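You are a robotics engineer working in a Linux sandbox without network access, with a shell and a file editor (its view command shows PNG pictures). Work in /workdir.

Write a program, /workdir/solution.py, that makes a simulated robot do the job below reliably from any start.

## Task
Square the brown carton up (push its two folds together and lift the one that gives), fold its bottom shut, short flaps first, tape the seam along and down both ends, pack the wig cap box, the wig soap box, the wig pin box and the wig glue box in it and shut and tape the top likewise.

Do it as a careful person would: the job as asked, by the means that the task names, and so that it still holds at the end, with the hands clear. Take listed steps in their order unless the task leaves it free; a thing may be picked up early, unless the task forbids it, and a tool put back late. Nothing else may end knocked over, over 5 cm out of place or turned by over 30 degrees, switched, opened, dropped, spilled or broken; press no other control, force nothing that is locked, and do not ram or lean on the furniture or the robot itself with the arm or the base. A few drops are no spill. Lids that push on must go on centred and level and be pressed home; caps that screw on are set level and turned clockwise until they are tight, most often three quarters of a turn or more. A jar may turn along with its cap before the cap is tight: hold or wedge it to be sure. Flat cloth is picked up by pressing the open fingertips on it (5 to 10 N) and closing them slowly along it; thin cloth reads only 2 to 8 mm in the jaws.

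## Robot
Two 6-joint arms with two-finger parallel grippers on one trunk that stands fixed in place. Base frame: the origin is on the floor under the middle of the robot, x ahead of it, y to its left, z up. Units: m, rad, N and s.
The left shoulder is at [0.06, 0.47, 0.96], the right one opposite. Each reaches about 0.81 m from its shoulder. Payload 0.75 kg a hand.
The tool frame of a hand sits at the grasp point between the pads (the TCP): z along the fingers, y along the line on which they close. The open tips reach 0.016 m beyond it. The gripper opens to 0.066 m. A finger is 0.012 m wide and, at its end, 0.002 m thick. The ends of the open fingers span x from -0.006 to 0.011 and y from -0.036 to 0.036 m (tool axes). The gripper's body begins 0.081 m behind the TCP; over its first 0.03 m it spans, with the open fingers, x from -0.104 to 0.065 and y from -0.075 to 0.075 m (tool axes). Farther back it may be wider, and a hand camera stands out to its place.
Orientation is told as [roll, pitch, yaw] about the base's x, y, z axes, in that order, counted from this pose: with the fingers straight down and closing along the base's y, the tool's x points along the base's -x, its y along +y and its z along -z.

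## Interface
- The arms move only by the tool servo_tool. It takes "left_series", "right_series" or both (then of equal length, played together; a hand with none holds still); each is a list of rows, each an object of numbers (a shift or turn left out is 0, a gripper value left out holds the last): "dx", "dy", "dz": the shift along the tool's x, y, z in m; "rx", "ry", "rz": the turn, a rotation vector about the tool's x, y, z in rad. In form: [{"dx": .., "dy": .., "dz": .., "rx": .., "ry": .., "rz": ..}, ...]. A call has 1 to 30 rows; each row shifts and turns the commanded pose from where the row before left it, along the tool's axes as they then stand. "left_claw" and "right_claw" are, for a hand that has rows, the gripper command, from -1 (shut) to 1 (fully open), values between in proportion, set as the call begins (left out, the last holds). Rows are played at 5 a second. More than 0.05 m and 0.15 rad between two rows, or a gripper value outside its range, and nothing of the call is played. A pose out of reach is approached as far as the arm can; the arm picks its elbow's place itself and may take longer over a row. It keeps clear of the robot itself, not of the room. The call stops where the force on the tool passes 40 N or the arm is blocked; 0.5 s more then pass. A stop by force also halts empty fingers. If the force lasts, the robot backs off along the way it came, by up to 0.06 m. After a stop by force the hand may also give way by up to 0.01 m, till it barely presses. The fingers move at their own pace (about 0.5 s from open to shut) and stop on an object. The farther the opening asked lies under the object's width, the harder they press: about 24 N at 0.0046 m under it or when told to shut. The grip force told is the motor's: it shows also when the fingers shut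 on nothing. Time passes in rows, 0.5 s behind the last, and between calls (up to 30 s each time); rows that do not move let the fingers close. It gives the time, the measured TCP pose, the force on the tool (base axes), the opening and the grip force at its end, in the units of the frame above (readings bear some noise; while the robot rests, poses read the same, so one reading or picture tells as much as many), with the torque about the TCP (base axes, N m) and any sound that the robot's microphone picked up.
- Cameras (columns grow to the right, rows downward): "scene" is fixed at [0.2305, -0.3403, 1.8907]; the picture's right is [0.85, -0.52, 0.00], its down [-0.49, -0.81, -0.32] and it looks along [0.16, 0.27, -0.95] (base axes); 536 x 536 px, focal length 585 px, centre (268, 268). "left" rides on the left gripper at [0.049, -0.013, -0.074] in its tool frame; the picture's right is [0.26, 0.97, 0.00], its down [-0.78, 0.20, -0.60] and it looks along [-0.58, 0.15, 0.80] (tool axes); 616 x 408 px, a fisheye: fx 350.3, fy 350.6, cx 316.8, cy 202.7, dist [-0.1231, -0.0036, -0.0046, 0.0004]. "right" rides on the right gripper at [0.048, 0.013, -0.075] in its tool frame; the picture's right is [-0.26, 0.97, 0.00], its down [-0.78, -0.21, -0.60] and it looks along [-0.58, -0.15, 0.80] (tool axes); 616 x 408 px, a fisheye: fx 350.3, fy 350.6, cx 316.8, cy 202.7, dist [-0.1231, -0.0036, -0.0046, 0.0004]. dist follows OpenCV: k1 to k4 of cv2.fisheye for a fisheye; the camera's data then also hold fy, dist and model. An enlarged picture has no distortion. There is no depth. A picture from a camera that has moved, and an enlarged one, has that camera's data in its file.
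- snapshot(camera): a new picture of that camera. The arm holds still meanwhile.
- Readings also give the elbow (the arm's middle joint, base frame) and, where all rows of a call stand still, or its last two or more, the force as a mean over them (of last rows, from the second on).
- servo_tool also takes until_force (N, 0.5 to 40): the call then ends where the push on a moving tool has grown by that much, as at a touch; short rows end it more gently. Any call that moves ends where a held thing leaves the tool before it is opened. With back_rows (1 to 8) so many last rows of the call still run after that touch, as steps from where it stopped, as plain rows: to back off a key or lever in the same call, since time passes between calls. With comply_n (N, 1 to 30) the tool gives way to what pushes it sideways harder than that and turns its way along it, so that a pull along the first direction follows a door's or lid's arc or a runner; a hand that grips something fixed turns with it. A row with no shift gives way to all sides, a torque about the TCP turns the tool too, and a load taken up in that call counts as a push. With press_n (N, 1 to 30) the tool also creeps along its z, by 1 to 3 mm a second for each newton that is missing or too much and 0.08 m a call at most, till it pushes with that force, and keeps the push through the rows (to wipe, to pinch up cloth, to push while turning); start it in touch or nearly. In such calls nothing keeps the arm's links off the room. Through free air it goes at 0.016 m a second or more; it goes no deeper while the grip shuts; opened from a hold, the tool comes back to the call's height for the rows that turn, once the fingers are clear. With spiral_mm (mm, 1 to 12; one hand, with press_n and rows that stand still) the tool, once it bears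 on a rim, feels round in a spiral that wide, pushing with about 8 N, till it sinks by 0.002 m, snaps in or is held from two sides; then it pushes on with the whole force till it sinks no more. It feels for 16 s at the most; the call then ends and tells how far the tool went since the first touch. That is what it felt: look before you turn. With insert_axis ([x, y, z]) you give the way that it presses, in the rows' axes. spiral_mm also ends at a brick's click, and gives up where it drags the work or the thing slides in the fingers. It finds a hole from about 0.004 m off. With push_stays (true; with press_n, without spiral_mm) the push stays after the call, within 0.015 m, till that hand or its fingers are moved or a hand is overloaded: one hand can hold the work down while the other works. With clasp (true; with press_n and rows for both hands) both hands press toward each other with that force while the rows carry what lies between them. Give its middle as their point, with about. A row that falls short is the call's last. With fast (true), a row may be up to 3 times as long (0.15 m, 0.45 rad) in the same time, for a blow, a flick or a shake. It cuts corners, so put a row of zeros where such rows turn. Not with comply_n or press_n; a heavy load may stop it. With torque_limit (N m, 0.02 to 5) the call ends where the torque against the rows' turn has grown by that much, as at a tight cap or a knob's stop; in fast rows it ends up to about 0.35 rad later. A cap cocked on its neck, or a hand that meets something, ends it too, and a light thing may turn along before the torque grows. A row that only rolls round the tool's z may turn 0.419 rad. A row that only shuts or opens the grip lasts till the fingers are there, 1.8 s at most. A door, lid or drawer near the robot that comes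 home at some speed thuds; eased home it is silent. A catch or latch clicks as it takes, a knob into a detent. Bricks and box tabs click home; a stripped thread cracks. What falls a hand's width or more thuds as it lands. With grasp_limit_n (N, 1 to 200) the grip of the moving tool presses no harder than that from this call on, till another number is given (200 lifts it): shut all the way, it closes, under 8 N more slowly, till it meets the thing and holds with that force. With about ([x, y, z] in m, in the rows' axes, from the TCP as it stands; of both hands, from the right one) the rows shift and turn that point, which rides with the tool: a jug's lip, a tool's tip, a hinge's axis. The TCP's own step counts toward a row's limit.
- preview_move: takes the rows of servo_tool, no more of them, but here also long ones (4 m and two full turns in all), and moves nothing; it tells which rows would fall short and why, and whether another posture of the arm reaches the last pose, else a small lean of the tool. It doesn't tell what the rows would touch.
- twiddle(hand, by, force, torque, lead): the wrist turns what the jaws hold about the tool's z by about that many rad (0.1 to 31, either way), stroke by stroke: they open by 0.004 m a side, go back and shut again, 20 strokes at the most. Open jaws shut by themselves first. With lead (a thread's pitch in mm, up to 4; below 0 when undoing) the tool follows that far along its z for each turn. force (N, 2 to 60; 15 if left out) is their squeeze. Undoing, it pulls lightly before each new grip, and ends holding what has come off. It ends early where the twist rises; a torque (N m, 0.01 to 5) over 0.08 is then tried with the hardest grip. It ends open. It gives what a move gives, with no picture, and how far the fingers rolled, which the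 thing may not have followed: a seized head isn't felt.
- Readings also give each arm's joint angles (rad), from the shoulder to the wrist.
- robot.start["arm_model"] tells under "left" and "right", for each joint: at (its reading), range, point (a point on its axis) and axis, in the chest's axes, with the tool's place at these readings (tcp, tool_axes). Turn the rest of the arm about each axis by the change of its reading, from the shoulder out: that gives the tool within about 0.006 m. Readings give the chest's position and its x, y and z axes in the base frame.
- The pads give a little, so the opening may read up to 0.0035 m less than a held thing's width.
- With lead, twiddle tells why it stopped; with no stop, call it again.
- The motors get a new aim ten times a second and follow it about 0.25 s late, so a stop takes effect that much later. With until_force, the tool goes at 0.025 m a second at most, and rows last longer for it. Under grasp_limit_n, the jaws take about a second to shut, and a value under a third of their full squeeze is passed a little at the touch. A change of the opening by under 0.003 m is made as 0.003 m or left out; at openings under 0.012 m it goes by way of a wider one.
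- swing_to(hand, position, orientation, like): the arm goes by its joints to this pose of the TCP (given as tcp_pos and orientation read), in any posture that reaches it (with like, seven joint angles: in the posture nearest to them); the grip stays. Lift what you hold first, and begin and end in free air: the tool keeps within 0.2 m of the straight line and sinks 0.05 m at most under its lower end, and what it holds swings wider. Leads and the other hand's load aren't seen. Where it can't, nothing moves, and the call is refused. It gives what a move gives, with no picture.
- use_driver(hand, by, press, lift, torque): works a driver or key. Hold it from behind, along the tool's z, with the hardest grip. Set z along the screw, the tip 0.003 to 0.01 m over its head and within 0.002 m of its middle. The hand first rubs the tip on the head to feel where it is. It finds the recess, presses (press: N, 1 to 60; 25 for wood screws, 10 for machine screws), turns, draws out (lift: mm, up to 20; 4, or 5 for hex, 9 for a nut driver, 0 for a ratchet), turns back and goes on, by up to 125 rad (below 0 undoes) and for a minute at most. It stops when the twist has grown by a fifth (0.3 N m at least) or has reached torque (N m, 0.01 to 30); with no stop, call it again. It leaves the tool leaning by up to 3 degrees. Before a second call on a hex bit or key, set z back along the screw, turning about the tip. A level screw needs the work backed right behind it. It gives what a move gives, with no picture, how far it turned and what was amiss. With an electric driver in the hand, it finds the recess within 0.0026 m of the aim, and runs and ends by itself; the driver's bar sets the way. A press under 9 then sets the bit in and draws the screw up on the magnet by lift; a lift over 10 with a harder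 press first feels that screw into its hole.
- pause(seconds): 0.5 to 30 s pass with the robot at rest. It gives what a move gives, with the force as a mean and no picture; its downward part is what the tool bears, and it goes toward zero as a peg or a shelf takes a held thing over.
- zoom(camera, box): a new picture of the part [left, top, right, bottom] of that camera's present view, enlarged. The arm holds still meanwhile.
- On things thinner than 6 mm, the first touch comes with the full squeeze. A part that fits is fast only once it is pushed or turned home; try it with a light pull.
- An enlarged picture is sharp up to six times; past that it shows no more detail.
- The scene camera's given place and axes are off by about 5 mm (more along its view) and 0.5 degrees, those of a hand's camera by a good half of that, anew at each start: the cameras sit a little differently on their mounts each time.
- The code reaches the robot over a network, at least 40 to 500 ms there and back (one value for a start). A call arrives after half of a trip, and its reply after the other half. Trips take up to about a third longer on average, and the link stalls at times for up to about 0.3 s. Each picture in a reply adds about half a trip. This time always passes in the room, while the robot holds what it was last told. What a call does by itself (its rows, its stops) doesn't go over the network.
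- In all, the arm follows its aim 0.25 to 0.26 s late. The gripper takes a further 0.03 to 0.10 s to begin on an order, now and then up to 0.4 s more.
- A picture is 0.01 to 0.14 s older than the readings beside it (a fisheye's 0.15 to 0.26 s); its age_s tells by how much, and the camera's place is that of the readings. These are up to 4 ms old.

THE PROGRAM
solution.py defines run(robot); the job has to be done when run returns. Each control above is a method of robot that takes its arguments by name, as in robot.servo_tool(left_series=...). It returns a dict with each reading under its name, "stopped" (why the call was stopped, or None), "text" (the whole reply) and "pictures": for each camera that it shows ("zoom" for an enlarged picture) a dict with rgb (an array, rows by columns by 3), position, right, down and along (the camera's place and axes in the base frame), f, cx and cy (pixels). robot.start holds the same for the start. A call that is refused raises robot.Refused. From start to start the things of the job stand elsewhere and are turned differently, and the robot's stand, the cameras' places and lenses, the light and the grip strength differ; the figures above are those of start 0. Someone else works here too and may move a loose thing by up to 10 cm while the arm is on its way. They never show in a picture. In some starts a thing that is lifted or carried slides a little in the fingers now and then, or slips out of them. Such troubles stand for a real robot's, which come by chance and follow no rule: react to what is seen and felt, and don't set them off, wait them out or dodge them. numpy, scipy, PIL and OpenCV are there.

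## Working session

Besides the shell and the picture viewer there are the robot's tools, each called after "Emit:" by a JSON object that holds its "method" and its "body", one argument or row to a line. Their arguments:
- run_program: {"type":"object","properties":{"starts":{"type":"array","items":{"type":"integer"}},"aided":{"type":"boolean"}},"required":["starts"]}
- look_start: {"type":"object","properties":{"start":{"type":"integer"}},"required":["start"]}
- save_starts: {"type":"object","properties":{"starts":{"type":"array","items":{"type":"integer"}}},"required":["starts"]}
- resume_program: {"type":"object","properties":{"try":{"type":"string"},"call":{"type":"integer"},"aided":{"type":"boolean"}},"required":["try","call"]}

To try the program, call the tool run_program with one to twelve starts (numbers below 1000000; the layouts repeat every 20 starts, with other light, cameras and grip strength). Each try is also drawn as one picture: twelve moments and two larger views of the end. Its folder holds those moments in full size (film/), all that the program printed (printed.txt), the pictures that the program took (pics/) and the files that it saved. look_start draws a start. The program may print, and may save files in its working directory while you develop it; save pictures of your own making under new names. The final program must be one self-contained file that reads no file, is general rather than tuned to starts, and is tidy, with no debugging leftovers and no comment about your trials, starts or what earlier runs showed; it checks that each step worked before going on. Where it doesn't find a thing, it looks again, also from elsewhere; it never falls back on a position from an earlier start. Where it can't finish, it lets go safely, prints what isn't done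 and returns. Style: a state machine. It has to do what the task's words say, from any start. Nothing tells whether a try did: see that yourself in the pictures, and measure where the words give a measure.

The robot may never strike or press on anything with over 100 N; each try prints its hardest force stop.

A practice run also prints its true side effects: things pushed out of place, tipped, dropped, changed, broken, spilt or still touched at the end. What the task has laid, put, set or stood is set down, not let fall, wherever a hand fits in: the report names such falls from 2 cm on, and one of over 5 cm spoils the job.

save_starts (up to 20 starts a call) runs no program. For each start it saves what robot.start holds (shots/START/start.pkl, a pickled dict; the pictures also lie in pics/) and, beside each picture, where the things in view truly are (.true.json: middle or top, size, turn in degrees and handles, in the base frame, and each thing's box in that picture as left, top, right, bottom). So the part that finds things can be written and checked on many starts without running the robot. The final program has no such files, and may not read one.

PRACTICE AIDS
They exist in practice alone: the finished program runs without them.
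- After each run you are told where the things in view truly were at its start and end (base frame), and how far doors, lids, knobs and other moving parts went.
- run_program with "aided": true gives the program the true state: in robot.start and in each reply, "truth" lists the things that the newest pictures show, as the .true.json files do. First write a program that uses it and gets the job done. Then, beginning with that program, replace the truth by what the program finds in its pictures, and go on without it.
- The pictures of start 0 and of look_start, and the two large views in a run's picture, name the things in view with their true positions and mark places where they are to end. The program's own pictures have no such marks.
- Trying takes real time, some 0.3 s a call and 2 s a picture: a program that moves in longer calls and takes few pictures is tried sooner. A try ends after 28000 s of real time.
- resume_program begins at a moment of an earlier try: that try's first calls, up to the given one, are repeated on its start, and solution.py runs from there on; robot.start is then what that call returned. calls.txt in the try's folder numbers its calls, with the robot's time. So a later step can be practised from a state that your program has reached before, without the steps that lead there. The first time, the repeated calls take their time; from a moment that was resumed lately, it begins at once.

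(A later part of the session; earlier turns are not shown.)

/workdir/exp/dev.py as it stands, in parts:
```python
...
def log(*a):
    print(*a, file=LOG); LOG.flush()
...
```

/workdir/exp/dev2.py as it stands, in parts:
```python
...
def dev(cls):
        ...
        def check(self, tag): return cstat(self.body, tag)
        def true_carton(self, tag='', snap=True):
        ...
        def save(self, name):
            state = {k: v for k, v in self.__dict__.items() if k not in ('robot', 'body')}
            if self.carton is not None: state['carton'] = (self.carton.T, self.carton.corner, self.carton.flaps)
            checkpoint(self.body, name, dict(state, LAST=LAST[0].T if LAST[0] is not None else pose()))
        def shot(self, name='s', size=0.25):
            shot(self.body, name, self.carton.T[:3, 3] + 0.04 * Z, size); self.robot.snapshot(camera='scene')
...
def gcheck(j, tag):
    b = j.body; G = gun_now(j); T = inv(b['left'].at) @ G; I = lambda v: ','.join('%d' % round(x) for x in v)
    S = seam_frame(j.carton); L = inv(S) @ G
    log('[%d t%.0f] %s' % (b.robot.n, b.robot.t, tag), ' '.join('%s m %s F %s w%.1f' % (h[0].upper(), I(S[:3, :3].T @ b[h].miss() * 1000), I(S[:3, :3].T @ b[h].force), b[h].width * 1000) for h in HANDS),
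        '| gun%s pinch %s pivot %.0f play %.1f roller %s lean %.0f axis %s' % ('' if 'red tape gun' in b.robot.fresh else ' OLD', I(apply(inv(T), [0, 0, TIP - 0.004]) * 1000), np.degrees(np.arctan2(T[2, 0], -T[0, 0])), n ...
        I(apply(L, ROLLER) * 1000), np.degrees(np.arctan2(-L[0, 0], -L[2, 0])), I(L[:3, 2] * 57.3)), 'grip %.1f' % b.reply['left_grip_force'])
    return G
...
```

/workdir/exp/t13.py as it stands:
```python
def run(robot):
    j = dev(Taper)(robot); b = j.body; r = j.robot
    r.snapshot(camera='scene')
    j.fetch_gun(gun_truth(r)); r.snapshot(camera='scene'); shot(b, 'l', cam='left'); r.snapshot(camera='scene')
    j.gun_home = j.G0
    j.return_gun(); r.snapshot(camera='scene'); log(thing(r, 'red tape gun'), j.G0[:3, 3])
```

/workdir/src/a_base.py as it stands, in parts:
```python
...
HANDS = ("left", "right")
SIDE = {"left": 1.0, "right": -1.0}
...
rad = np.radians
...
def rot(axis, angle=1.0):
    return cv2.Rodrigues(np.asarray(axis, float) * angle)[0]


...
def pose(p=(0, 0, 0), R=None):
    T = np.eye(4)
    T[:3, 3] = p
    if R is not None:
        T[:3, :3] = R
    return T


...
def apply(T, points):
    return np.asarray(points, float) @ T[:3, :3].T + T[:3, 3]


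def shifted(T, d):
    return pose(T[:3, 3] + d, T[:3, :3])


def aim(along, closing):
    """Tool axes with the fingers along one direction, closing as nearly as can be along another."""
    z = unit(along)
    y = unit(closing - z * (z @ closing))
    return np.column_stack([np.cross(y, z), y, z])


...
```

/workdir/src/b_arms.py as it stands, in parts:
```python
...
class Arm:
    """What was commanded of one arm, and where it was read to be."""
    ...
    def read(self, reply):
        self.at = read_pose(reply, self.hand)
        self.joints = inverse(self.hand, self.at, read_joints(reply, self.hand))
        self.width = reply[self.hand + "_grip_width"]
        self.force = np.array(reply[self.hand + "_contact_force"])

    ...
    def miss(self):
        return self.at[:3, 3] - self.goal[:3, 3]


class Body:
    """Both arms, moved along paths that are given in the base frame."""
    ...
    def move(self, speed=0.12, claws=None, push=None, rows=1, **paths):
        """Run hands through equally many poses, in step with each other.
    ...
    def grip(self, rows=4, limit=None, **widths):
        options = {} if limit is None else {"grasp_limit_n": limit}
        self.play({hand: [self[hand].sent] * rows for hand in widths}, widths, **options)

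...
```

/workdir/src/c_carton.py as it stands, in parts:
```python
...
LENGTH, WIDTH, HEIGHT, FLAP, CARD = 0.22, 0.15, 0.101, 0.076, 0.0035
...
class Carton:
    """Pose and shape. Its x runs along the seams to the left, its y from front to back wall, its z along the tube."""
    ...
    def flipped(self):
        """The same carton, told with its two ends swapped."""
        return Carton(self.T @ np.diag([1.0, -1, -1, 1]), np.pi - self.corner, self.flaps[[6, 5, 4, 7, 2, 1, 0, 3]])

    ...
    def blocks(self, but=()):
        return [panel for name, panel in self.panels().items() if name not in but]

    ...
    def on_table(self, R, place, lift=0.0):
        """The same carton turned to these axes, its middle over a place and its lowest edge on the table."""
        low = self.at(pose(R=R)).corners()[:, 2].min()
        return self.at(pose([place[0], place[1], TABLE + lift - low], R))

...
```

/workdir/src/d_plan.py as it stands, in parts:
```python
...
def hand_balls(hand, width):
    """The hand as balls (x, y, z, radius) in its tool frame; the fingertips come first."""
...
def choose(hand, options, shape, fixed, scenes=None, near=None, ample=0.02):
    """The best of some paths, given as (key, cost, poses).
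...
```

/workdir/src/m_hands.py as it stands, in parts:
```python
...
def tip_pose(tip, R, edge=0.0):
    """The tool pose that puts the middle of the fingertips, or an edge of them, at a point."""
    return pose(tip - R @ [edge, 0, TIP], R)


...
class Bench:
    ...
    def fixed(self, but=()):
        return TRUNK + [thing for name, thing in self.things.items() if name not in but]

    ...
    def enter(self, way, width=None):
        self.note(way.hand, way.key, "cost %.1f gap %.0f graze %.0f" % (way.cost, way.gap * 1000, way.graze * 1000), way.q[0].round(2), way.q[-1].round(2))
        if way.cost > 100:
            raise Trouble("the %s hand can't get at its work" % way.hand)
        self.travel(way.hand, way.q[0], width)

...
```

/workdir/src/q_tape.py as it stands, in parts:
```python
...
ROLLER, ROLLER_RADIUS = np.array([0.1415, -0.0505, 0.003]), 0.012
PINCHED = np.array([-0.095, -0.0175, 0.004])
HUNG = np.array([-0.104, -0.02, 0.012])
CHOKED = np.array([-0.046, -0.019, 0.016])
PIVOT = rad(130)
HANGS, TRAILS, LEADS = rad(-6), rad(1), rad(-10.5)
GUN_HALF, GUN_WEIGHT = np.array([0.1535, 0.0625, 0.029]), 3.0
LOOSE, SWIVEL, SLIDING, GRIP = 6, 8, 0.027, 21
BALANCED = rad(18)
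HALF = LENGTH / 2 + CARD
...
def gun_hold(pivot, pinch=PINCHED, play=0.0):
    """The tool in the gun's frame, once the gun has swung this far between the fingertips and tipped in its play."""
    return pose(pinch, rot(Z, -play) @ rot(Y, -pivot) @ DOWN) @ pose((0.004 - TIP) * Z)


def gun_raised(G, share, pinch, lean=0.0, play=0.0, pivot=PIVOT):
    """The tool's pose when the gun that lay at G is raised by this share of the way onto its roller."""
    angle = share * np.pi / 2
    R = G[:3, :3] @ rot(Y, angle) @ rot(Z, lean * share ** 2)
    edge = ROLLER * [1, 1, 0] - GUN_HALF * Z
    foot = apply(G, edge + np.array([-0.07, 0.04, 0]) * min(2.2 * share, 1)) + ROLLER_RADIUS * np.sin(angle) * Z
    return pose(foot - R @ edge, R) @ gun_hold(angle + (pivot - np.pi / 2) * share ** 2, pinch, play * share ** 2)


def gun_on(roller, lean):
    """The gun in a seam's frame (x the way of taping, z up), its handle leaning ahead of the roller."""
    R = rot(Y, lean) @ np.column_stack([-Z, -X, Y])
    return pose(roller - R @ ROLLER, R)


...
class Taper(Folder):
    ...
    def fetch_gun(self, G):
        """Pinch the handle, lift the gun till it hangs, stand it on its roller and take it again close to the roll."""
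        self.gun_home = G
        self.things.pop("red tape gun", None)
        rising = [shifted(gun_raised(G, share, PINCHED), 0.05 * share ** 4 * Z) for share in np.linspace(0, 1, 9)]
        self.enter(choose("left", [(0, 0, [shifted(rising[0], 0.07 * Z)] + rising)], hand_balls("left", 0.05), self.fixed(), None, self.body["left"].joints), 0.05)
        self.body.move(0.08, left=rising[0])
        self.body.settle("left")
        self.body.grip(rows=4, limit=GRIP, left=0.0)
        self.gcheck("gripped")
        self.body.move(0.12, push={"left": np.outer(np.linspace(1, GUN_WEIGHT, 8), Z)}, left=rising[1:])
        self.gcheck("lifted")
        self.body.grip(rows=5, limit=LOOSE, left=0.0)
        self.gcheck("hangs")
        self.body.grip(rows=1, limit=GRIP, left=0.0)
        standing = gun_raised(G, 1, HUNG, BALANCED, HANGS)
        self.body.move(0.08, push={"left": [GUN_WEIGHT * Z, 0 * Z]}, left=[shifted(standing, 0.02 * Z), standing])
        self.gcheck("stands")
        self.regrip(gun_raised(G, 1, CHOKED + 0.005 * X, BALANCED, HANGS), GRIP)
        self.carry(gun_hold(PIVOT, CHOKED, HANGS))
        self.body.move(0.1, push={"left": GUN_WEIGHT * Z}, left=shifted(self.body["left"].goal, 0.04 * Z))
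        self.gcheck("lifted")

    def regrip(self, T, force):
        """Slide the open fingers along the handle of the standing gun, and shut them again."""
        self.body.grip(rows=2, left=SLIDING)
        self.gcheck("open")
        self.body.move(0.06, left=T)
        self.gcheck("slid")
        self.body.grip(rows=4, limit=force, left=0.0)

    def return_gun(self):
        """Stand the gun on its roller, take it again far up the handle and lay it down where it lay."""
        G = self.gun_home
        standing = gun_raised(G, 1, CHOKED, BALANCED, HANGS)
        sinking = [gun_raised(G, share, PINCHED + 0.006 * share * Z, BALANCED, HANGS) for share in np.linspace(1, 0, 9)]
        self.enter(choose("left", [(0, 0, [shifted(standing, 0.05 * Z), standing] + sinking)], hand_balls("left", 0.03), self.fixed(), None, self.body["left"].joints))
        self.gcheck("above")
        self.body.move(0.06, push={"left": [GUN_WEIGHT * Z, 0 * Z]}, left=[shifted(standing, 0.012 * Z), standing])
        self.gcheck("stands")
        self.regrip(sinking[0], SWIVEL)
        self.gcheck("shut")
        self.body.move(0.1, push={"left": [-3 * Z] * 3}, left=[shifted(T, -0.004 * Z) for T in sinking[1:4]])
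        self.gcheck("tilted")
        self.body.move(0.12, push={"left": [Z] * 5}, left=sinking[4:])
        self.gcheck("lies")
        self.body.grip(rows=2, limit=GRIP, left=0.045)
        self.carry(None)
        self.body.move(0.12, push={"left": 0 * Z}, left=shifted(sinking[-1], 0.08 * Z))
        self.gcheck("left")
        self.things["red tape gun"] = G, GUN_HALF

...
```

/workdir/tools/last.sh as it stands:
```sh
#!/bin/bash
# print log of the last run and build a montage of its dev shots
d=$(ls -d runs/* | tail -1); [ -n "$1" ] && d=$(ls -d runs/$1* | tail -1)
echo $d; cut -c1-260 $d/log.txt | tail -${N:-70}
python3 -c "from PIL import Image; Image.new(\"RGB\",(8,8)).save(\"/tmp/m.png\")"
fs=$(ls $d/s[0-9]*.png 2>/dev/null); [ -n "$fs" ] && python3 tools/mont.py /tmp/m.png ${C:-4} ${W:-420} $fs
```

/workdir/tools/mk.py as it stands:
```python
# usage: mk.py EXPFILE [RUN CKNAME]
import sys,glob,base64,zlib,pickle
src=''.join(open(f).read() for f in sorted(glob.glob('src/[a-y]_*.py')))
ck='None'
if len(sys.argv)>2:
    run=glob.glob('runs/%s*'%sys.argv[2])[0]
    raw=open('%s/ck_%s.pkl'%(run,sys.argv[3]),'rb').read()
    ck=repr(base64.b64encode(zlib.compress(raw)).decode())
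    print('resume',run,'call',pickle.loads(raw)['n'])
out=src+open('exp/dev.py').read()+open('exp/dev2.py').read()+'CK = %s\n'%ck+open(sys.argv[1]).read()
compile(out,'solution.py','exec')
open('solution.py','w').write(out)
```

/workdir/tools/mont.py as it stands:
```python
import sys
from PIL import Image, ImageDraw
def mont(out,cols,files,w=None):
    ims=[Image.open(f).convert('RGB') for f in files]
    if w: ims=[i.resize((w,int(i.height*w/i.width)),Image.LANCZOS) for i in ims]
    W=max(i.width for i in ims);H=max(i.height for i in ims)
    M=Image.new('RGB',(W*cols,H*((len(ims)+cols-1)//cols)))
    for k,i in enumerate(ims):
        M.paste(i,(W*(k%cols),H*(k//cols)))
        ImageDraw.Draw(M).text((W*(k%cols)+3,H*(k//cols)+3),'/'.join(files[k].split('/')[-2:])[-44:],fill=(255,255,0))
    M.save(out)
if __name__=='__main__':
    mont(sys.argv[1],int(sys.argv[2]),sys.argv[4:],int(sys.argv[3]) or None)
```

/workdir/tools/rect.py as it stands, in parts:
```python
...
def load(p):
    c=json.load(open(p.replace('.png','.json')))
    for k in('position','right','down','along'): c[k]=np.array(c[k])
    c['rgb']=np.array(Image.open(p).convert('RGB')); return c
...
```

Emit:
{"method": "resume_program", "body": {
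  "try": "064_start9",
  "call": 144,
  "aided": true
}}

```text
start 9: the program crashed; ended at 286 s after 26 calls; force stops 1, the hardest at 62 N; side effects: pc gun is still touched; picture: runs/070_start9/film.png
truly, at the start (base frame, m): brown carton middle [0.4, 0.165, 0.742], turned -90.0 degrees; wig cap box middle [0.278, -0.202, 0.761], turned -97.0 degrees; brown carton inside top [0.355, 0.165, 0.818], turned -90.0 degrees; wig soap box middle [0.364, -0.209, 0.76], turned -95.0 degrees; wig pin box middle [0.446, -0.216, 0.758], turned -94.0 degrees; wig glue box middle [0.517, -0.222, 0.759], turned -92.0 degrees; brown carton left bottom flap middle [0.315, 0.2, 0.748], turned to 0.0 degrees (shut 90.0, open 0.0); brown carton front bottom flap middle [0.311, 0.165, 0.742], turned to 0.0 degrees (shut 90.0, open 0.0); brown carton left wall middle [0.4, 0.2, 0.748], turned to 2.0 degrees (shut 90.0, open 0.0); brown carton back bottom flap middle [0.311, 0.015, 0.751], turned to 0.0 degrees (shut 90.0, open 0.0); order tray middle [0.398, -0.212, 0.745], turned -95.0 degrees; brown carton back wall middle [0.4, 0.015, 0.751], turned to 178.0 degrees (shut 90.0, open 0.0); brown carton left top flap middle [0.485, 0.2, 0.748], turned to 0.0 degrees (shut 90.0, open 0.0); brown carton front top flap middle [0.489, 0.165, 0.742], turned to 0.0 degrees (shut 90.0, open 0.0); brown carton back top flap middle [0.489, 0.015, 0.751], turned to 0.0 degrees (shut 90.0, open 0.0); red tape gun middle [0.401, 0.418, 0.773], turned -4.0 degrees
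truly, at the end (base frame, m): brown carton middle [0.321, 0.18, 0.866], turned -138.0 degrees; wig cap box middle [0.278, -0.202, 0.761], turned -97.0 degrees; brown carton inside top [0.373, 0.123, 0.911], turned -138.0 degrees; wig soap box middle [0.364, -0.209, 0.76], turned -95.0 degrees; wig pin box middle [0.446, -0.216, 0.758], turned -94.0 degrees; wig glue box middle [0.517, -0.222, 0.759], turned -92.0 degrees; brown carton back bottom flap middle [0.394, 0.09, 0.917], turned to 90.4 degrees (shut 90.0, open 0.0); red tape gun middle [0.327, 0.429, 0.889], turned -79.0 degrees; brown carton right bottom flap middle [0.316, 0.07, 0.91], turned to 94.5 degrees (shut 90.0, open 0.0); brown carton back wall middle [0.419, 0.061, 0.866], turned to 92.5 degrees (shut 90.0, open 0.0); brown carton front bottom flap middle [0.347, 0.152, 0.917], turned to 90.3 degrees (shut 90.0, open 0.0); brown carton right wall middle [0.287, 0.046, 0.866], turned to 87.5 degrees (shut 90.0, open 0.0); brown carton left bottom flap middle [0.424, 0.171, 0.911], turned to 92.6 degrees (shut 90.0, open 0.0); brown carton back top flap middle [0.419, 0.062, 0.778], turned to 0.9 degrees (shut 90.0, open 0.0); brown carton left wall middle [0.454, 0.195, 0.866], turned to 87.5 degrees (shut 90.0, open 0.0); brown carton right top flap middle [0.287, 0.046, 0.782], turned to -0.0 degrees (shut 90.0, open 0.0)
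truly, parts that move: brown carton left bottom flap turns from 90 (shut) to 0 (open) degrees: 0 at the start, 0 to 92.6 on the way, 92.6 at the end; brown carton front bottom flap turns from 90 (shut) to 0 (open) degrees: 0 at the start, 0 to 90.3 on the way, 90.3 at the end; brown carton left wall turns from 90 (shut) to 0 (open) degrees: 2 at the start, 2 to 87.5 on the way, 87.5 at the end; brown carton back bottom flap turns from 90 (shut) to 0 (open) degrees: 0 at the start, 0 to 90.4 on the way, 90.4 at the end; brown carton back wall turns from 90 (shut) to 0 (open) degrees: 178 at the start, 92.5 to 178 on the way, 92.5 at the end; brown carton left top flap turns from 90 (shut) to 0 (open) degrees: 0 at the start, 0 to 0 on the way, 0 at the end; brown carton front top flap turns from 90 (shut) to 0 (open) degrees: 0 at the start, 0 to 0 on the way, 0 at the end; brown carton back top flap turns from 90 (shut) to 0 (open) degrees: 0 at the start, 0 to 0.9 on the way, 0.9 at the end
Traceback (most recent call last):
  File "solution.py", line 1115, in run
    j.return_gun(); r.snapshot(camera='scene'); log(thing(r, 'red tape gun'), j.G0[:3, 3])
    ~~~~~~~~~~~~^^
  File "solution.py", line 847, in return_gun
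    self.body.move(0.12, push={"left": [Z] * 5}, left=sinking[4:])
    ~~~~~~~~~~~~~~^^^^^^^^^^^^^^^^^^^^^^^^^^^^^^^^^^^^^^^^^^^^^^^^
  File "solution.py", line 280, in move
    self.play(commands, claws or {})
    ~~~~~~~~~^^^^^^^^^^^^^^^^^^^^^^^
  File "solution.py", line 249, in play
    raise Trouble("the move was stopped: %s" % self.reply["stopped"])
<run_path>.Trouble: the move was stopped: stopped in row 4 (left hand): the force on the tool passed its limit at 62 N (the readings are from after the stop); the commanded pose is now the measured one
```

```bash
cd /workdir && N=80 C=2 W=600 tools/last.sh | sed 's/R m [-0-9,]* F [-0-9,]* w[0-9.]* //'
```

```text
runs/070_start9
    left 0 cost 0.1 gap 23 graze inf [-0.26 -0.13  2.46  0.    0.81 -0.26] [-0.08 -0.19  1.97  0.08  0.67 -0.12]
    travel left 0.5 2
[151 t257] gripped L m -2,2,0 F 1,-2,-3 w22.9 | gun pinch -93,-17,4 pivot 0 play 0.9 roller -289,-86,-145 lean 90 axis 0,0,57 grip 19.4
[152 t261] lifted L m -1,-2,1 F 9,-9,-9 w21.7 | gun pinch -98,-19,9 pivot 108 play -2.9 roller -344,-79,-100 lean 15 axis -40,35,21 grip 19.8
[153 t263] hangs L m -3,-1,2 F 7,-9,-6 w22.0 | gun pinch -101,-19,9 pivot 131 play -4.8 roller -274,-133,-116 lean -3 axis -43,38,0 grip 7.1
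[155 t266] stands L m 0,0,2 F 0,3,8 w21.7 | gun pinch -107,-21,11 pivot 131 play -4.9 roller -288,-146,-165 lean 12 axis -45,36,0 grip 19.2
[156 t268] open L m 1,-1,-1 F 1,1,6 w26.7 | gun pinch -105,-23,10 pivot 131 play -5.1 roller -289,-147,-165 lean 12 axis -45,36,0 grip 0.2
[157 t270] slid L m 0,-1,1 F 1,3,6 w27.0 | gun pinch -44,-24,15 pivot 131 play -5.7 roller -289,-147,-165 lean 12 axis -45,35,0 grip 0.4
[159 t273] lifted L m 0,0,0 F 0,1,-15 w21.7 | gun pinch -43,-21,16 pivot 131 play -4.6 roller -289,-145,-125 lean 12 axis -45,36,0 grip 20.1
    left 0 cost 0.1 gap 23 graze inf [-0.46  0.04  1.92  0.85  0.78 -0.74] [-0.25  0.14  2.47 -0.    0.53 -0.18]
    travel left 1.3 2
[164 t276] above L m 0,0,0 F -1,1,3 w21.7 | gun pinch -42,-21,16 pivot 131 play -4.6 roller -290,-122,-105 lean 13 axis -43,38,1 grip 20.2
[165 t278] stands L m 1,-2,-4 F -1,2,3 w21.7 | gun pinch -43,-21,15 pivot 131 play -4.6 roller -287,-126,-164 lean 13 axis -43,38,0 grip 20.4
[166 t279] open L m 1,-1,-3 F -2,2,4 w27.3 | gun pinch -42,-24,15 pivot 133 play -16.2 roller -265,-99,-165 lean 4 axis -51,26,0 grip 2.0
[167 t281] slid L m 2,-1,-6 F -1,-1,-12 w27.5 | gun pinch -87,-23,19 pivot 133 play -16.8 roller -243,-99,-164 lean 2 axis -51,26,-1 grip 2.2
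[168 t282] shut L m 2,0,-3 F -2,1,-11 w24.9 | gun pinch -88,-23,19 pivot 130 play -12.9 roller -261,-104,-164 lean 7 axis -49,30,2 grip 8.2
[169 t284] tilted L m -1,1,6 F -6,11,11 w23.5 | gun pinch -79,-16,17 pivot 107 play -9.6 roller -159,-191,-164 lean -2 axis -45,35,0 grip 8.4
  .. call 170 servo_tool ['stopped in row 4 (left hand): the force on the tool passed its limit at 62 N (the readings are from after the stop); the commanded pose is now the measured one']
```

```bash
cd /workdir
python3 - <<'EOF'
s=open('src/q_tape.py').read()
a=s.index("def gun_raised"); b=s.index("def gun_on(")
s=s[:a]+'''def gun_raised(G, angle, tilt, pinch, lean=0.0, play=0.0):
    """The tool's pose, tilted by so much, when the gun that lay at G is raised about its roller by an angle."""
    share = angle / (np.pi / 2)
    R = G[:3, :3] @ rot(Y, angle) @ rot(Z, lean * share ** 2)
    edge = ROLLER * [1, 1, 0] - GUN_HALF * Z
    foot = apply(G, edge + np.array([-0.07, 0.04, 0]) * min(2.2 * share, 1)) + ROLLER_RADIUS * np.sin(angle) * Z
    return pose(foot - R @ edge, R) @ gun_hold(angle + tilt, pinch, play * share ** 2)


def gun_standing(G, pinch, pivot=PIVOT):
    return gun_raised(G, np.pi / 2, pivot - np.pi / 2, pinch, BALANCED, HANGS)


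'''+s[b:]
s=s.replace("rising = [shifted(gun_raised(G, share, PINCHED), 0.05 * share ** 4 * Z) for share in np.linspace(0, 1, 9)]",
"rising = [shifted(gun_raised(G, s * np.pi / 2, s ** 2 * (PIVOT - np.pi / 2), PINCHED), 0.05 * s ** 4 * Z) for s in np.linspace(0, 1, 9)]")
s=s.replace("gun_raised(G, 1, HUNG, BALANCED, HANGS)","gun_standing(G, HUNG)").replace("gun_raised(G, 1, CHOKED + 0.005 * X, BALANCED, HANGS)","gun_standing(G, CHOKED + 0.003 * X)")
a=s.index("    def return_gun"); b=s.index("        self.gcheck(\"lies\")")
s=s[:a]+'''    def return_gun(self):
        """Stand the gun on its roller, take it again far up the handle and lay it down where it lay."""
        G = self.gun_home
        standing = gun_standing(G, CHOKED)
        sliding = [gun_standing(G, PINCHED + 0.006 * Z, pivot) for pivot in (PIVOT, rad(110))]
        sinking = [gun_raised(G, rad(angle), rad(tilt), PINCHED + 0.006 * Z * angle / 90, BALANCED, HANGS)
                   for angle, tilt in ((77, 33), (64, 46), (52, 38), (40, 28), (27, 18), (13, 8), (0, 0))]
        path = [shifted(standing, 0.05 * Z), standing] + sliding + sinking
        self.enter(choose("left", [(0, 0, path)], hand_balls("left", 0.03), self.fixed(), None, self.body["left"].joints))
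        self.gcheck("above")
        self.body.move(0.06, push={"left": [GUN_WEIGHT * Z, 0 * Z]}, left=[shifted(standing, 0.012 * Z), shifted(standing, -0.003 * Z)])
        self.gcheck("stands")
        self.regrip(sliding, GRIP)
        self.gcheck("shut")
        self.body.move(0.1, push={"left": Z}, left=sinking[:2])
        self.gcheck("tilted")
        self.body.grip(rows=1, limit=SWIVEL, left=0.0)
        self.body.move(0.12, left=sinking[2:])
'''+s[b:]
s=s.replace("6, 8, 0.027, 21","6, 10, 0.026, 21").replace("BALANCED = rad(18)","BALANCED = rad(19)").replace("self.body.move(0.06, left=T)","self.body.move(0.08, left=T)")
open('src/q_tape.py','w').write(s)
EOF
python3 tools/mk.py exp/t13.py 064 back
```

```text
resume runs/064_start9 call 144
```

Emit:
{"method": "resume_program", "body": {
  "try": "064_start9",
  "call": 144,
  "aided": true
}}

```text
start 9: the program ran to its end; ended at 291 s after 30 calls; force stops 0; side effects: none; picture: runs/071_start9/film.png
truly, at the start (base frame, m): brown carton middle [0.4, 0.165, 0.742], turned -90.0 degrees; wig cap box middle [0.278, -0.202, 0.761], turned -97.0 degrees; brown carton inside top [0.355, 0.165, 0.818], turned -90.0 degrees; wig soap box middle [0.364, -0.209, 0.76], turned -95.0 degrees; wig pin box middle [0.446, -0.216, 0.758], turned -94.0 degrees; wig glue box middle [0.517, -0.222, 0.759], turned -92.0 degrees; brown carton left bottom flap middle [0.315, 0.2, 0.748], turned to 0.0 degrees (shut 90.0, open 0.0); brown carton front bottom flap middle [0.311, 0.165, 0.742], turned to 0.0 degrees (shut 90.0, open 0.0); brown carton left wall middle [0.4, 0.2, 0.748], turned to 2.0 degrees (shut 90.0, open 0.0); brown carton back bottom flap middle [0.311, 0.015, 0.751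], turned to 0.0 degrees (shut 90.0, open 0.0); order tray middle [0.398, -0.212, 0.745], turned -95.0 degrees; brown carton back wall middle [0.4, 0.015, 0.751], turned to 178.0 degrees (shut 90.0, open 0.0); brown carton left top flap middle [0.485, 0.2, 0.748], turned to 0.0 degrees (shut 90.0, open 0.0); brown carton front top flap middle [0.489, 0.165, 0.742], turned to 0.0 degrees (shut 90.0, open 0.0); brown carton back top flap middle [0.489, 0.015, 0.751], turned to 0.0 degrees (shut 90.0, open 0.0); red tape gun middle [0.401, 0.418, 0.773], turned -4.0 degrees
truly, at the end (base frame, m): brown carton middle [0.321, 0.18, 0.866], turned -138.0 degrees; wig cap box middle [0.278, -0.202, 0.761], turned -97.0 degrees; brown carton inside top [0.373, 0.123, 0.911], turned -138.0 degrees; wig soap box middle [0.364, -0.209, 0.76], turned -95.0 degrees; wig pin box middle [0.446, -0.216, 0.758], turned -94.0 degrees; wig glue box middle [0.517, -0.222, 0.759], turned -92.0 degrees; brown carton back bottom flap middle [0.394, 0.09, 0.917], turned to 90.4 degrees (shut 90.0, open 0.0); brown carton right bottom flap middle [0.316, 0.07, 0.91], turned to 94.5 degrees (shut 90.0, open 0.0); brown carton back wall middle [0.419, 0.061, 0.866], turned to 92.5 degrees (shut 90.0, open 0.0); red tape gun middle [0.39, 0.429, 0.773], turned 2.0 degrees; brown carton front bottom flap middle [0.347, 0.152, 0.917], turned to 90.3 degrees (shut 90.0, open 0.0); brown carton right wall middle [0.287, 0.046, 0.866], turned to 87.5 degrees (shut 90.0, open 0.0); packing tray middle [0.405, 0.411, 0.745], turned -95.0 degrees; brown carton left bottom flap middle [0.424, 0.171, 0.911], turned to 92.6 degrees (shut 90.0, open 0.0); brown carton left wall middle [0.454, 0.195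, 0.866], turned to 87.5 degrees (shut 90.0, open 0.0); brown carton back top flap middle [0.419, 0.062, 0.778], turned to 0.9 degrees (shut 90.0, open 0.0)
truly, parts that move: brown carton left bottom flap turns from 90 (shut) to 0 (open) degrees: 0 at the start, 0 to 92.6 on the way, 92.6 at the end; brown carton front bottom flap turns from 90 (shut) to 0 (open) degrees: 0 at the start, 0 to 90.3 on the way, 90.3 at the end; brown carton left wall turns from 90 (shut) to 0 (open) degrees: 2 at the start, 2 to 87.5 on the way, 87.5 at the end; brown carton back bottom flap turns from 90 (shut) to 0 (open) degrees: 0 at the start, 0 to 90.4 on the way, 90.4 at the end; brown carton back wall turns from 90 (shut) to 0 (open) degrees: 178 at the start, 92.5 to 178 on the way, 92.5 at the end; brown carton left top flap turns from 90 (shut) to 0 (open) degrees: 0 at the start, 0 to 0 on the way, 0 at the end; brown carton front top flap turns from 90 (shut) to 0 (open) degrees: 0 at the start, 0 to 1.4 on the way, 1.4 at the end; brown carton back top flap turns from 90 (shut) to 0 (open) degrees: 0 at the start, 0 to 0.9 on the way, 0.9 at the end
```

```bash
cd /workdir && N=80 C=2 W=600 tools/last.sh | sed 's/R m [-0-9,]* F [-0-9,]* w[0-9.]* //'
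```

```text
runs/071_start9
    left 0 cost 0.1 gap 23 graze inf [-0.26 -0.13  2.46  0.    0.81 -0.26] [-0.08 -0.19  1.97  0.08  0.67 -0.12]
    travel left 0.5 2
[151 t257] gripped L m -2,2,-1 F 0,-2,-3 w22.9 | gun pinch -94,-17,4 pivot 0 play 0.8 roller -289,-85,-145 lean 90 axis 0,0,57 grip 19.4
[152 t261] lifted L m -1,-2,1 F 9,-8,-8 w21.7 | gun pinch -99,-19,9 pivot 108 play -2.9 roller -344,-78,-100 lean 15 axis -40,35,21 grip 19.6
[153 t263] hangs L m -2,-1,2 F 9,-10,-7 w22.0 | gun pinch -101,-20,9 pivot 130 play -4.7 roller -274,-132,-116 lean -3 axis -43,38,0 grip 7.1
[155 t266] stands L m 1,0,2 F -1,3,9 w22.0 | gun pinch -108,-21,11 pivot 132 play -4.7 roller -288,-148,-165 lean 13 axis -46,35,0 grip 19.9
[156 t268] open L m 1,1,-1 F 0,0,4 w25.8 | gun pinch -106,-22,11 pivot 132 play -4.6 roller -289,-148,-165 lean 13 axis -45,36,0 grip 0.0
[157 t269] slid L m 1,-1,0 F 0,4,7 w25.8 | gun pinch -46,-23,15 pivot 131 play -4.5 roller -290,-149,-165 lean 13 axis -45,36,0 grip 0.1
[159 t272] lifted L m 0,0,0 F 0,0,-15 w21.7 | gun pinch -45,-21,15 pivot 131 play -4.3 roller -289,-146,-125 lean 13 axis -46,35,0 grip 21.0
    left 0 cost 0.1 gap 23 graze inf [-0.47  0.05  1.91  0.87  0.8  -0.75] [-0.25  0.14  2.47 -0.    0.53 -0.18]
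    travel left 1.3 2
[164 t275] above L m 0,0,0 F -2,2,3 w21.7 | gun pinch -44,-21,14 pivot 131 play -4.2 roller -290,-122,-107 lean 14 axis -44,37,1 grip 20.7
[165 t277] stands L m 1,-1,0 F -1,2,6 w21.7 | gun pinch -45,-21,15 pivot 131 play -3.9 roller -291,-129,-165 lean 15 axis -42,39,0 grip 20.8
[166 t278] open L m 2,-2,-1 F 1,1,4 w25.8 | gun pinch -45,-23,12 pivot 131 play -4.1 roller -293,-128,-165 lean 14 axis -43,38,0 grip 0.3
[167 t281] slid L m 0,1,-1 F 6,-15,-5 w25.8 | gun pinch -96,-19,8 pivot 111 play -3.8 roller -293,-128,-165 lean 15 axis -42,39,0 grip 0.3
[168 t282] shut L m 0,1,-1 F 7,-14,0 w21.7 | gun pinch -96,-18,8 pivot 111 play -3.8 roller -292,-127,-165 lean 14 axis -43,38,0 grip 20.4
[169 t284] tilted L m 1,-1,-3 F -5,14,-1 w21.7 | gun pinch -95,-21,9 pivot 112 play -2.8 roller -281,-133,-159 lean 23 axis -40,34,23 grip 20.6
[171 t288] lies L m 1,-2,2 F 5,-10,5 w22.0 | gun pinch -88,-18,4 pivot 1 play 5.9 roller -298,-89,-146 lean 89 axis 0,1,57 grip 10.0
[173 t291] left L m 2,0,-1 F -1,-2,-9 w44.9 | gun pinch -87,-21,83 pivot -0 play 5.8 roller -297,-88,-145 lean 90 axis 0,0,57 grip 0.0
[0.39, 0.429, 0.773] y2.0 t0 [0.401 0.418 0.773]
```

```bash
cd /workdir
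cat > src/r_pack.py <<'EOF'


# ---------------------------------------------------------------- turning the carton over and packing it

CLASP = 8.0


class Packer(Taper):

    def turn_over(self, place):
        """Clasp the long walls and turn the taped carton end over end, in two quarter turns."""
        k = self.carton
        across, middle = k.T[:3, 1], np.array([0, 0, -0.012])

        def turned(angle, lift):
            share = angle / np.pi
            return k.on_table(k.T[:3, :3] @ rot(Y, angle), k.T[:3, 3] * (1 - share) + np.r_[place[:2], 0] * share, lift)

        def contact(state, hand, R, out=0.0):
            edge = 0.005 * np.sign(-SIDE[hand] * across @ R[:, 0])
            return tip_pose(apply(state.T, middle + SIDE[hand] * (WIDTH / 2 + CARD + out) * Y), R, edge)

        def driver(turn, slant, begin, flip):
            return rot(across, turn + begin) @ aim(-across * np.cos(slant) - Z * np.sin(slant), flip * k.T[:3, 0])

        def prop(turn, slant, aside, spin):
            along = rot(Z, aside) @ across * np.cos(slant) - Z * np.sin(slant)
            return aim(along, np.cross(Z, along)) @ rot(Z, spin)

        turns, lifts = rad([0, 0, 15, 30, 45, 60, 75, 90, 90]), [0, 0.01, 0.014, 0.016, 0.016, 0.016, 0.016, 0.014, -0.002]
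        quarters = [[turned(first + turn, lift) for turn, lift in zip(turns, lifts)] for first in (0, np.pi / 2)]

        def paths(hand, axes, key):
            return [[contact(states[0], hand, axes(0, *key), 0.025)] + [contact(state, hand, axes(turn, *key)) for state, turn in zip(states, turns)]
                    + [contact(states[-1], hand, axes(turns[-1], *key), 0.025)] for states in quarters]

        keys = {"left": [((rad(slant), rad(begin), flip), ((slant - 35) / 20) ** 2 + ((begin + 45) / 40) ** 2)
                         for slant in (25, 35, 45, 55) for begin in (-75, -60, -45, -30, -15) for flip in (1, -1)],
                "right": [((rad(slant), rad(aside), rad(spin)), ((slant - 35) / 25) ** 2 + (aside / 50) ** 2)
                          for slant in (35, 45, 55) for aside in (0, -20, -40) for spin in (0, 180)]}
        scene = [([], state.blocks()) for states in quarters for state in states[:1] + states + states[-1:]]
        ways = {}
        for hand, axes, width in (("left", driver, 0.06), ("right", prop, 0.0)):
            options = [(key, cost, dense_joined(paths(hand, axes, key))) for key, cost in keys[hand]]
            ways[hand] = choose(hand, options, hand_balls(hand, width), self.fixed(), lambda key: scene, self.body[hand].joints)
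            self.enter(ways[hand], width)
        for quarter in (slice(0, 11), slice(11, 22)):
            path = {hand: way.path[quarter] for hand, way in ways.items()}
            self.body.move(0.2, **{hand: path[hand][0] for hand in HANDS})
            self.check("near")
            squeeze = {hand: -SIDE[hand] * CLASP * across for hand in HANDS}
            self.body.move(0.04, push=squeeze, **{hand: path[hand][1] for hand in HANDS})
            slack = sum(self.body[hand].miss() @ squeeze[hand] for hand in HANDS) / CLASP / 2
            self.check("clasped %.1f" % (slack * 1000))
            self.body.move(0.1, **{hand: [shifted(T, slack * squeeze[hand] / CLASP) for T in path[hand][1:-2]] for hand in HANDS})
            self.check("turned")
            self.body.move(0.04, **{hand: shifted(path[hand][-2], slack * squeeze[hand] / CLASP) for hand in HANDS})
            self.check("down")
            self.body.move(0.08, push={hand: 0 * Z for hand in HANDS}, **{hand: path[hand][-1] for hand in HANDS})
            self.check("off")
        self.carton = quarters[-1][-1].on_table(quarters[-1][-1].T[:3, :3], place).flipped()


def dense_joined(paths):
    return sum(paths, [])
EOF
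cat > exp/u1.py <<'EOF'
def run(robot):
    j = dev(Packer)(robot); b = j.body; r = j.robot
    k = j.true_carton('start'); log(k.T, np.degrees(k.flaps))
    j.turn_over(k.T[:3, 3] + [0.02, 0, 0])
    j.true_carton('end'); j.shot()
    j.save('upright')
EOF
python3 tools/mk.py exp/u1.py 064 back
cat > /tmp/off.py <<'EOF'
exec(''.join(open(f).read() for f in sorted(__import__('glob').glob('/workdir/src/[a-y]_*.py'))))
import pickle
ck=pickle.load(open('/workdir/runs/064_start9/ck_back.pkl','rb'))
class Stop(Exception): pass
class J(Packer):
    def __init__(s):
        s.__dict__.update(ck['extra']); s.carton=Carton(*ck['extra']['carton'])
        s.body=Body.__new__(Body); s.body.arms={h:Arm(h) for h in HANDS}
        for h in HANDS: s.body[h].__dict__.update(ck['arms'][h])
    def enter(s,way,w=None):
        print(way.hand,np.degrees(way.key).round(),way.cost,way.gap,way.graze); print(way.q.round(2)[[0,5,10,11,16,21]])
        if way.hand=='right': raise Stop
j=J(); print(j.carton.T.round(2))
try: j.turn_over(j.carton.T[:3,3]+[0.02,0,0])
except Stop: pass
EOF
python3 /tmp/off.py
```

```text
resume runs/064_start9 call 144
[[ 0.74 -0.67 -0.    0.37]
 [ 0.67  0.74 -0.    0.12]
 [ 0.   -0.    1.    0.87]
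 [ 0.    0.    0.    1.  ]]
left [ 25. -15.  57.] 146.2790130854483 0.006731853688256316 0.029332852233056945
[[-1.    0.25  2.77 -0.3  -1.03  0.33]
 [-0.66  0.01  2.66  0.55 -0.77 -0.82]
 [-0.43  0.59  2.64  0.83 -1.52 -1.27]
 [-1.01  0.24  2.74 -0.32 -1.    0.34]
 [-0.63  0.04  2.63  0.59 -0.79 -0.84]
 [-0.36  0.61  2.59  0.9  -1.5  -1.29]]
right [ 35. -40. 180.] 1.3749872997905537 0.0781512271247273 0.009268655461310043
[[0.71 0.78 1.34 1.24 0.74 1.39]
 [0.75 0.66 1.34 1.12 0.76 1.58]
 [0.7  0.76 1.37 1.25 0.75 1.36]
 [0.7  0.76 1.37 1.24 0.75 1.37]
 [0.74 0.69 1.3  1.1  0.77 1.59]
 [0.69 0.84 1.25 1.2  0.78 1.43]]
```

```bash
cd /workdir && python3 - <<'EOF'
s=open('src/r_pack.py').read()
a=s.index("        def paths(hand"); b=s.index("        keys = {")
s=s[:a]+'''        back = [(quarters[1][0], turn, 0.025) for turn in rad([60, 30])]
        first, second = ([(states[0], 0, 0.025)] + [(state, turn, 0) for state, turn in zip(states, turns)] + [(states[-1], turns[-1], 0.025)]
                         for states in quarters)
        stages = first + back + second

'''+s[b:]
s=s.replace("scene = [([], state.blocks()) for states in quarters for state in states[:1] + states + states[-1:]]","scene = [([], state.blocks()) for state, _, _ in stages]")
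s=s.replace("dense_joined(paths(hand, axes, key)))","[contact(state, hand, axes(turn, *key), out) for state, turn, out in stages])")
s=s.replace('''        for quarter in (slice(0, 11), slice(11, 22)):
            path = {hand: way.path[quarter] for hand, way in ways.items()}
            self.body.move(0.2, **{hand: path[hand][0] for hand in HANDS})
''','''        for begin in (0, len(first + back)):
            path = {hand: way.path[begin:begin + len(first)] for hand, way in ways.items()}
            if begin:
                self.body.move(0.2, **{hand: way.path[len(first):begin + 1] for hand, way in ways.items()})
''')
s=s[:s.index("\n\ndef dense_joined")]
s=s.replace("for slant in (25, 35, 45, 55) for begin","for slant in (15, 25, 35, 45) for begin").replace("((slant - 35) / 20) ** 2 + ((begin","((slant - 25) / 25) ** 2 + ((begin")
open('src/r_pack.py','w').write(s)
EOF
cat >> /tmp/off.py <<'EOF'
for x,y,az in ((.42,.15,35),(.44,.2,35),(.40,.095,35),(.44,.135,35),(.40,.15,35)):
    print(x,y,az); j.carton=j.carton.on_table(rot(Z,rad(az)),(x,y)); j.things={}
    try: j.turn_over(j.carton.T[:3,3]+[0.0,0,0])
    except Stop: pass
EOF
sed -i 's/print(way.q.round(2)\[\[0,5,10,11,16,21\]\])/print(np.abs(way.q[:,4]).min().round(2), way.q[:,2].min().round(2))/' /tmp/off.py; python3 /tmp/off.py
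```

```text
[[ 0.74 -0.67 -0.    0.37]
 [ 0.67  0.74 -0.    0.12]
 [ 0.   -0.    1.    0.87]
 [ 0.    0.    0.    1.  ]]
left [ 35. -15.  57.] 3.139065474897136 0.013032531440159766 0.02492222195232573
0.37 2.42
right [ 35. -40. 180.] 1.3749872997905537 0.0781512271247273 0.009268655461310043
0.7 1.25
0.42 0.15 35
left [ 25. -30.  57.] 1.0264893173641847 0.02716735378323576 0.02934857622386695
0.7 2.39
right [ 35. -40.   0.] 1.6170025678304614 0.1015875375060702 0.009263309748692505
0.62 1.12
0.44 0.2 35
left [ 25. -30.  57.] 1.1767566816316504 0.04264456616546265 0.029348576223866923
0.8 2.34
right [ 35. -40.   0.] 7.469600811721026 0.1015875375060702 0.009263309748692532
0.69 0.63
0.4 0.095 35
left [ 25. -15.  57.] 1.1489766051386952 0.03180697631003908 0.029348576223866957
0.69 2.37
right [ 35. -20. 180.] 1.0779520180372295 0.09225566440447565 0.018667324874282864
1.0 1.12
0.44 0.135 35
left [ 25. -45.  57.] 0.6748456562115032 0.022815664027571493 0.029348576223866944
0.65 2.36
right [ 35. -40.   0.] 1.7046537353428222 0.1015875375060702 0.009263309748692505
0.66 1.09
0.4 0.15 35
left [ 25. -15.  57.] 1.590067183167886 0.03180697631003908 0.029348576223866964
0.78 2.42
right [ 35. -40.   0.] 1.4165031888766164 0.1015875375060702 0.009263309748692505
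0.58 1.22
```

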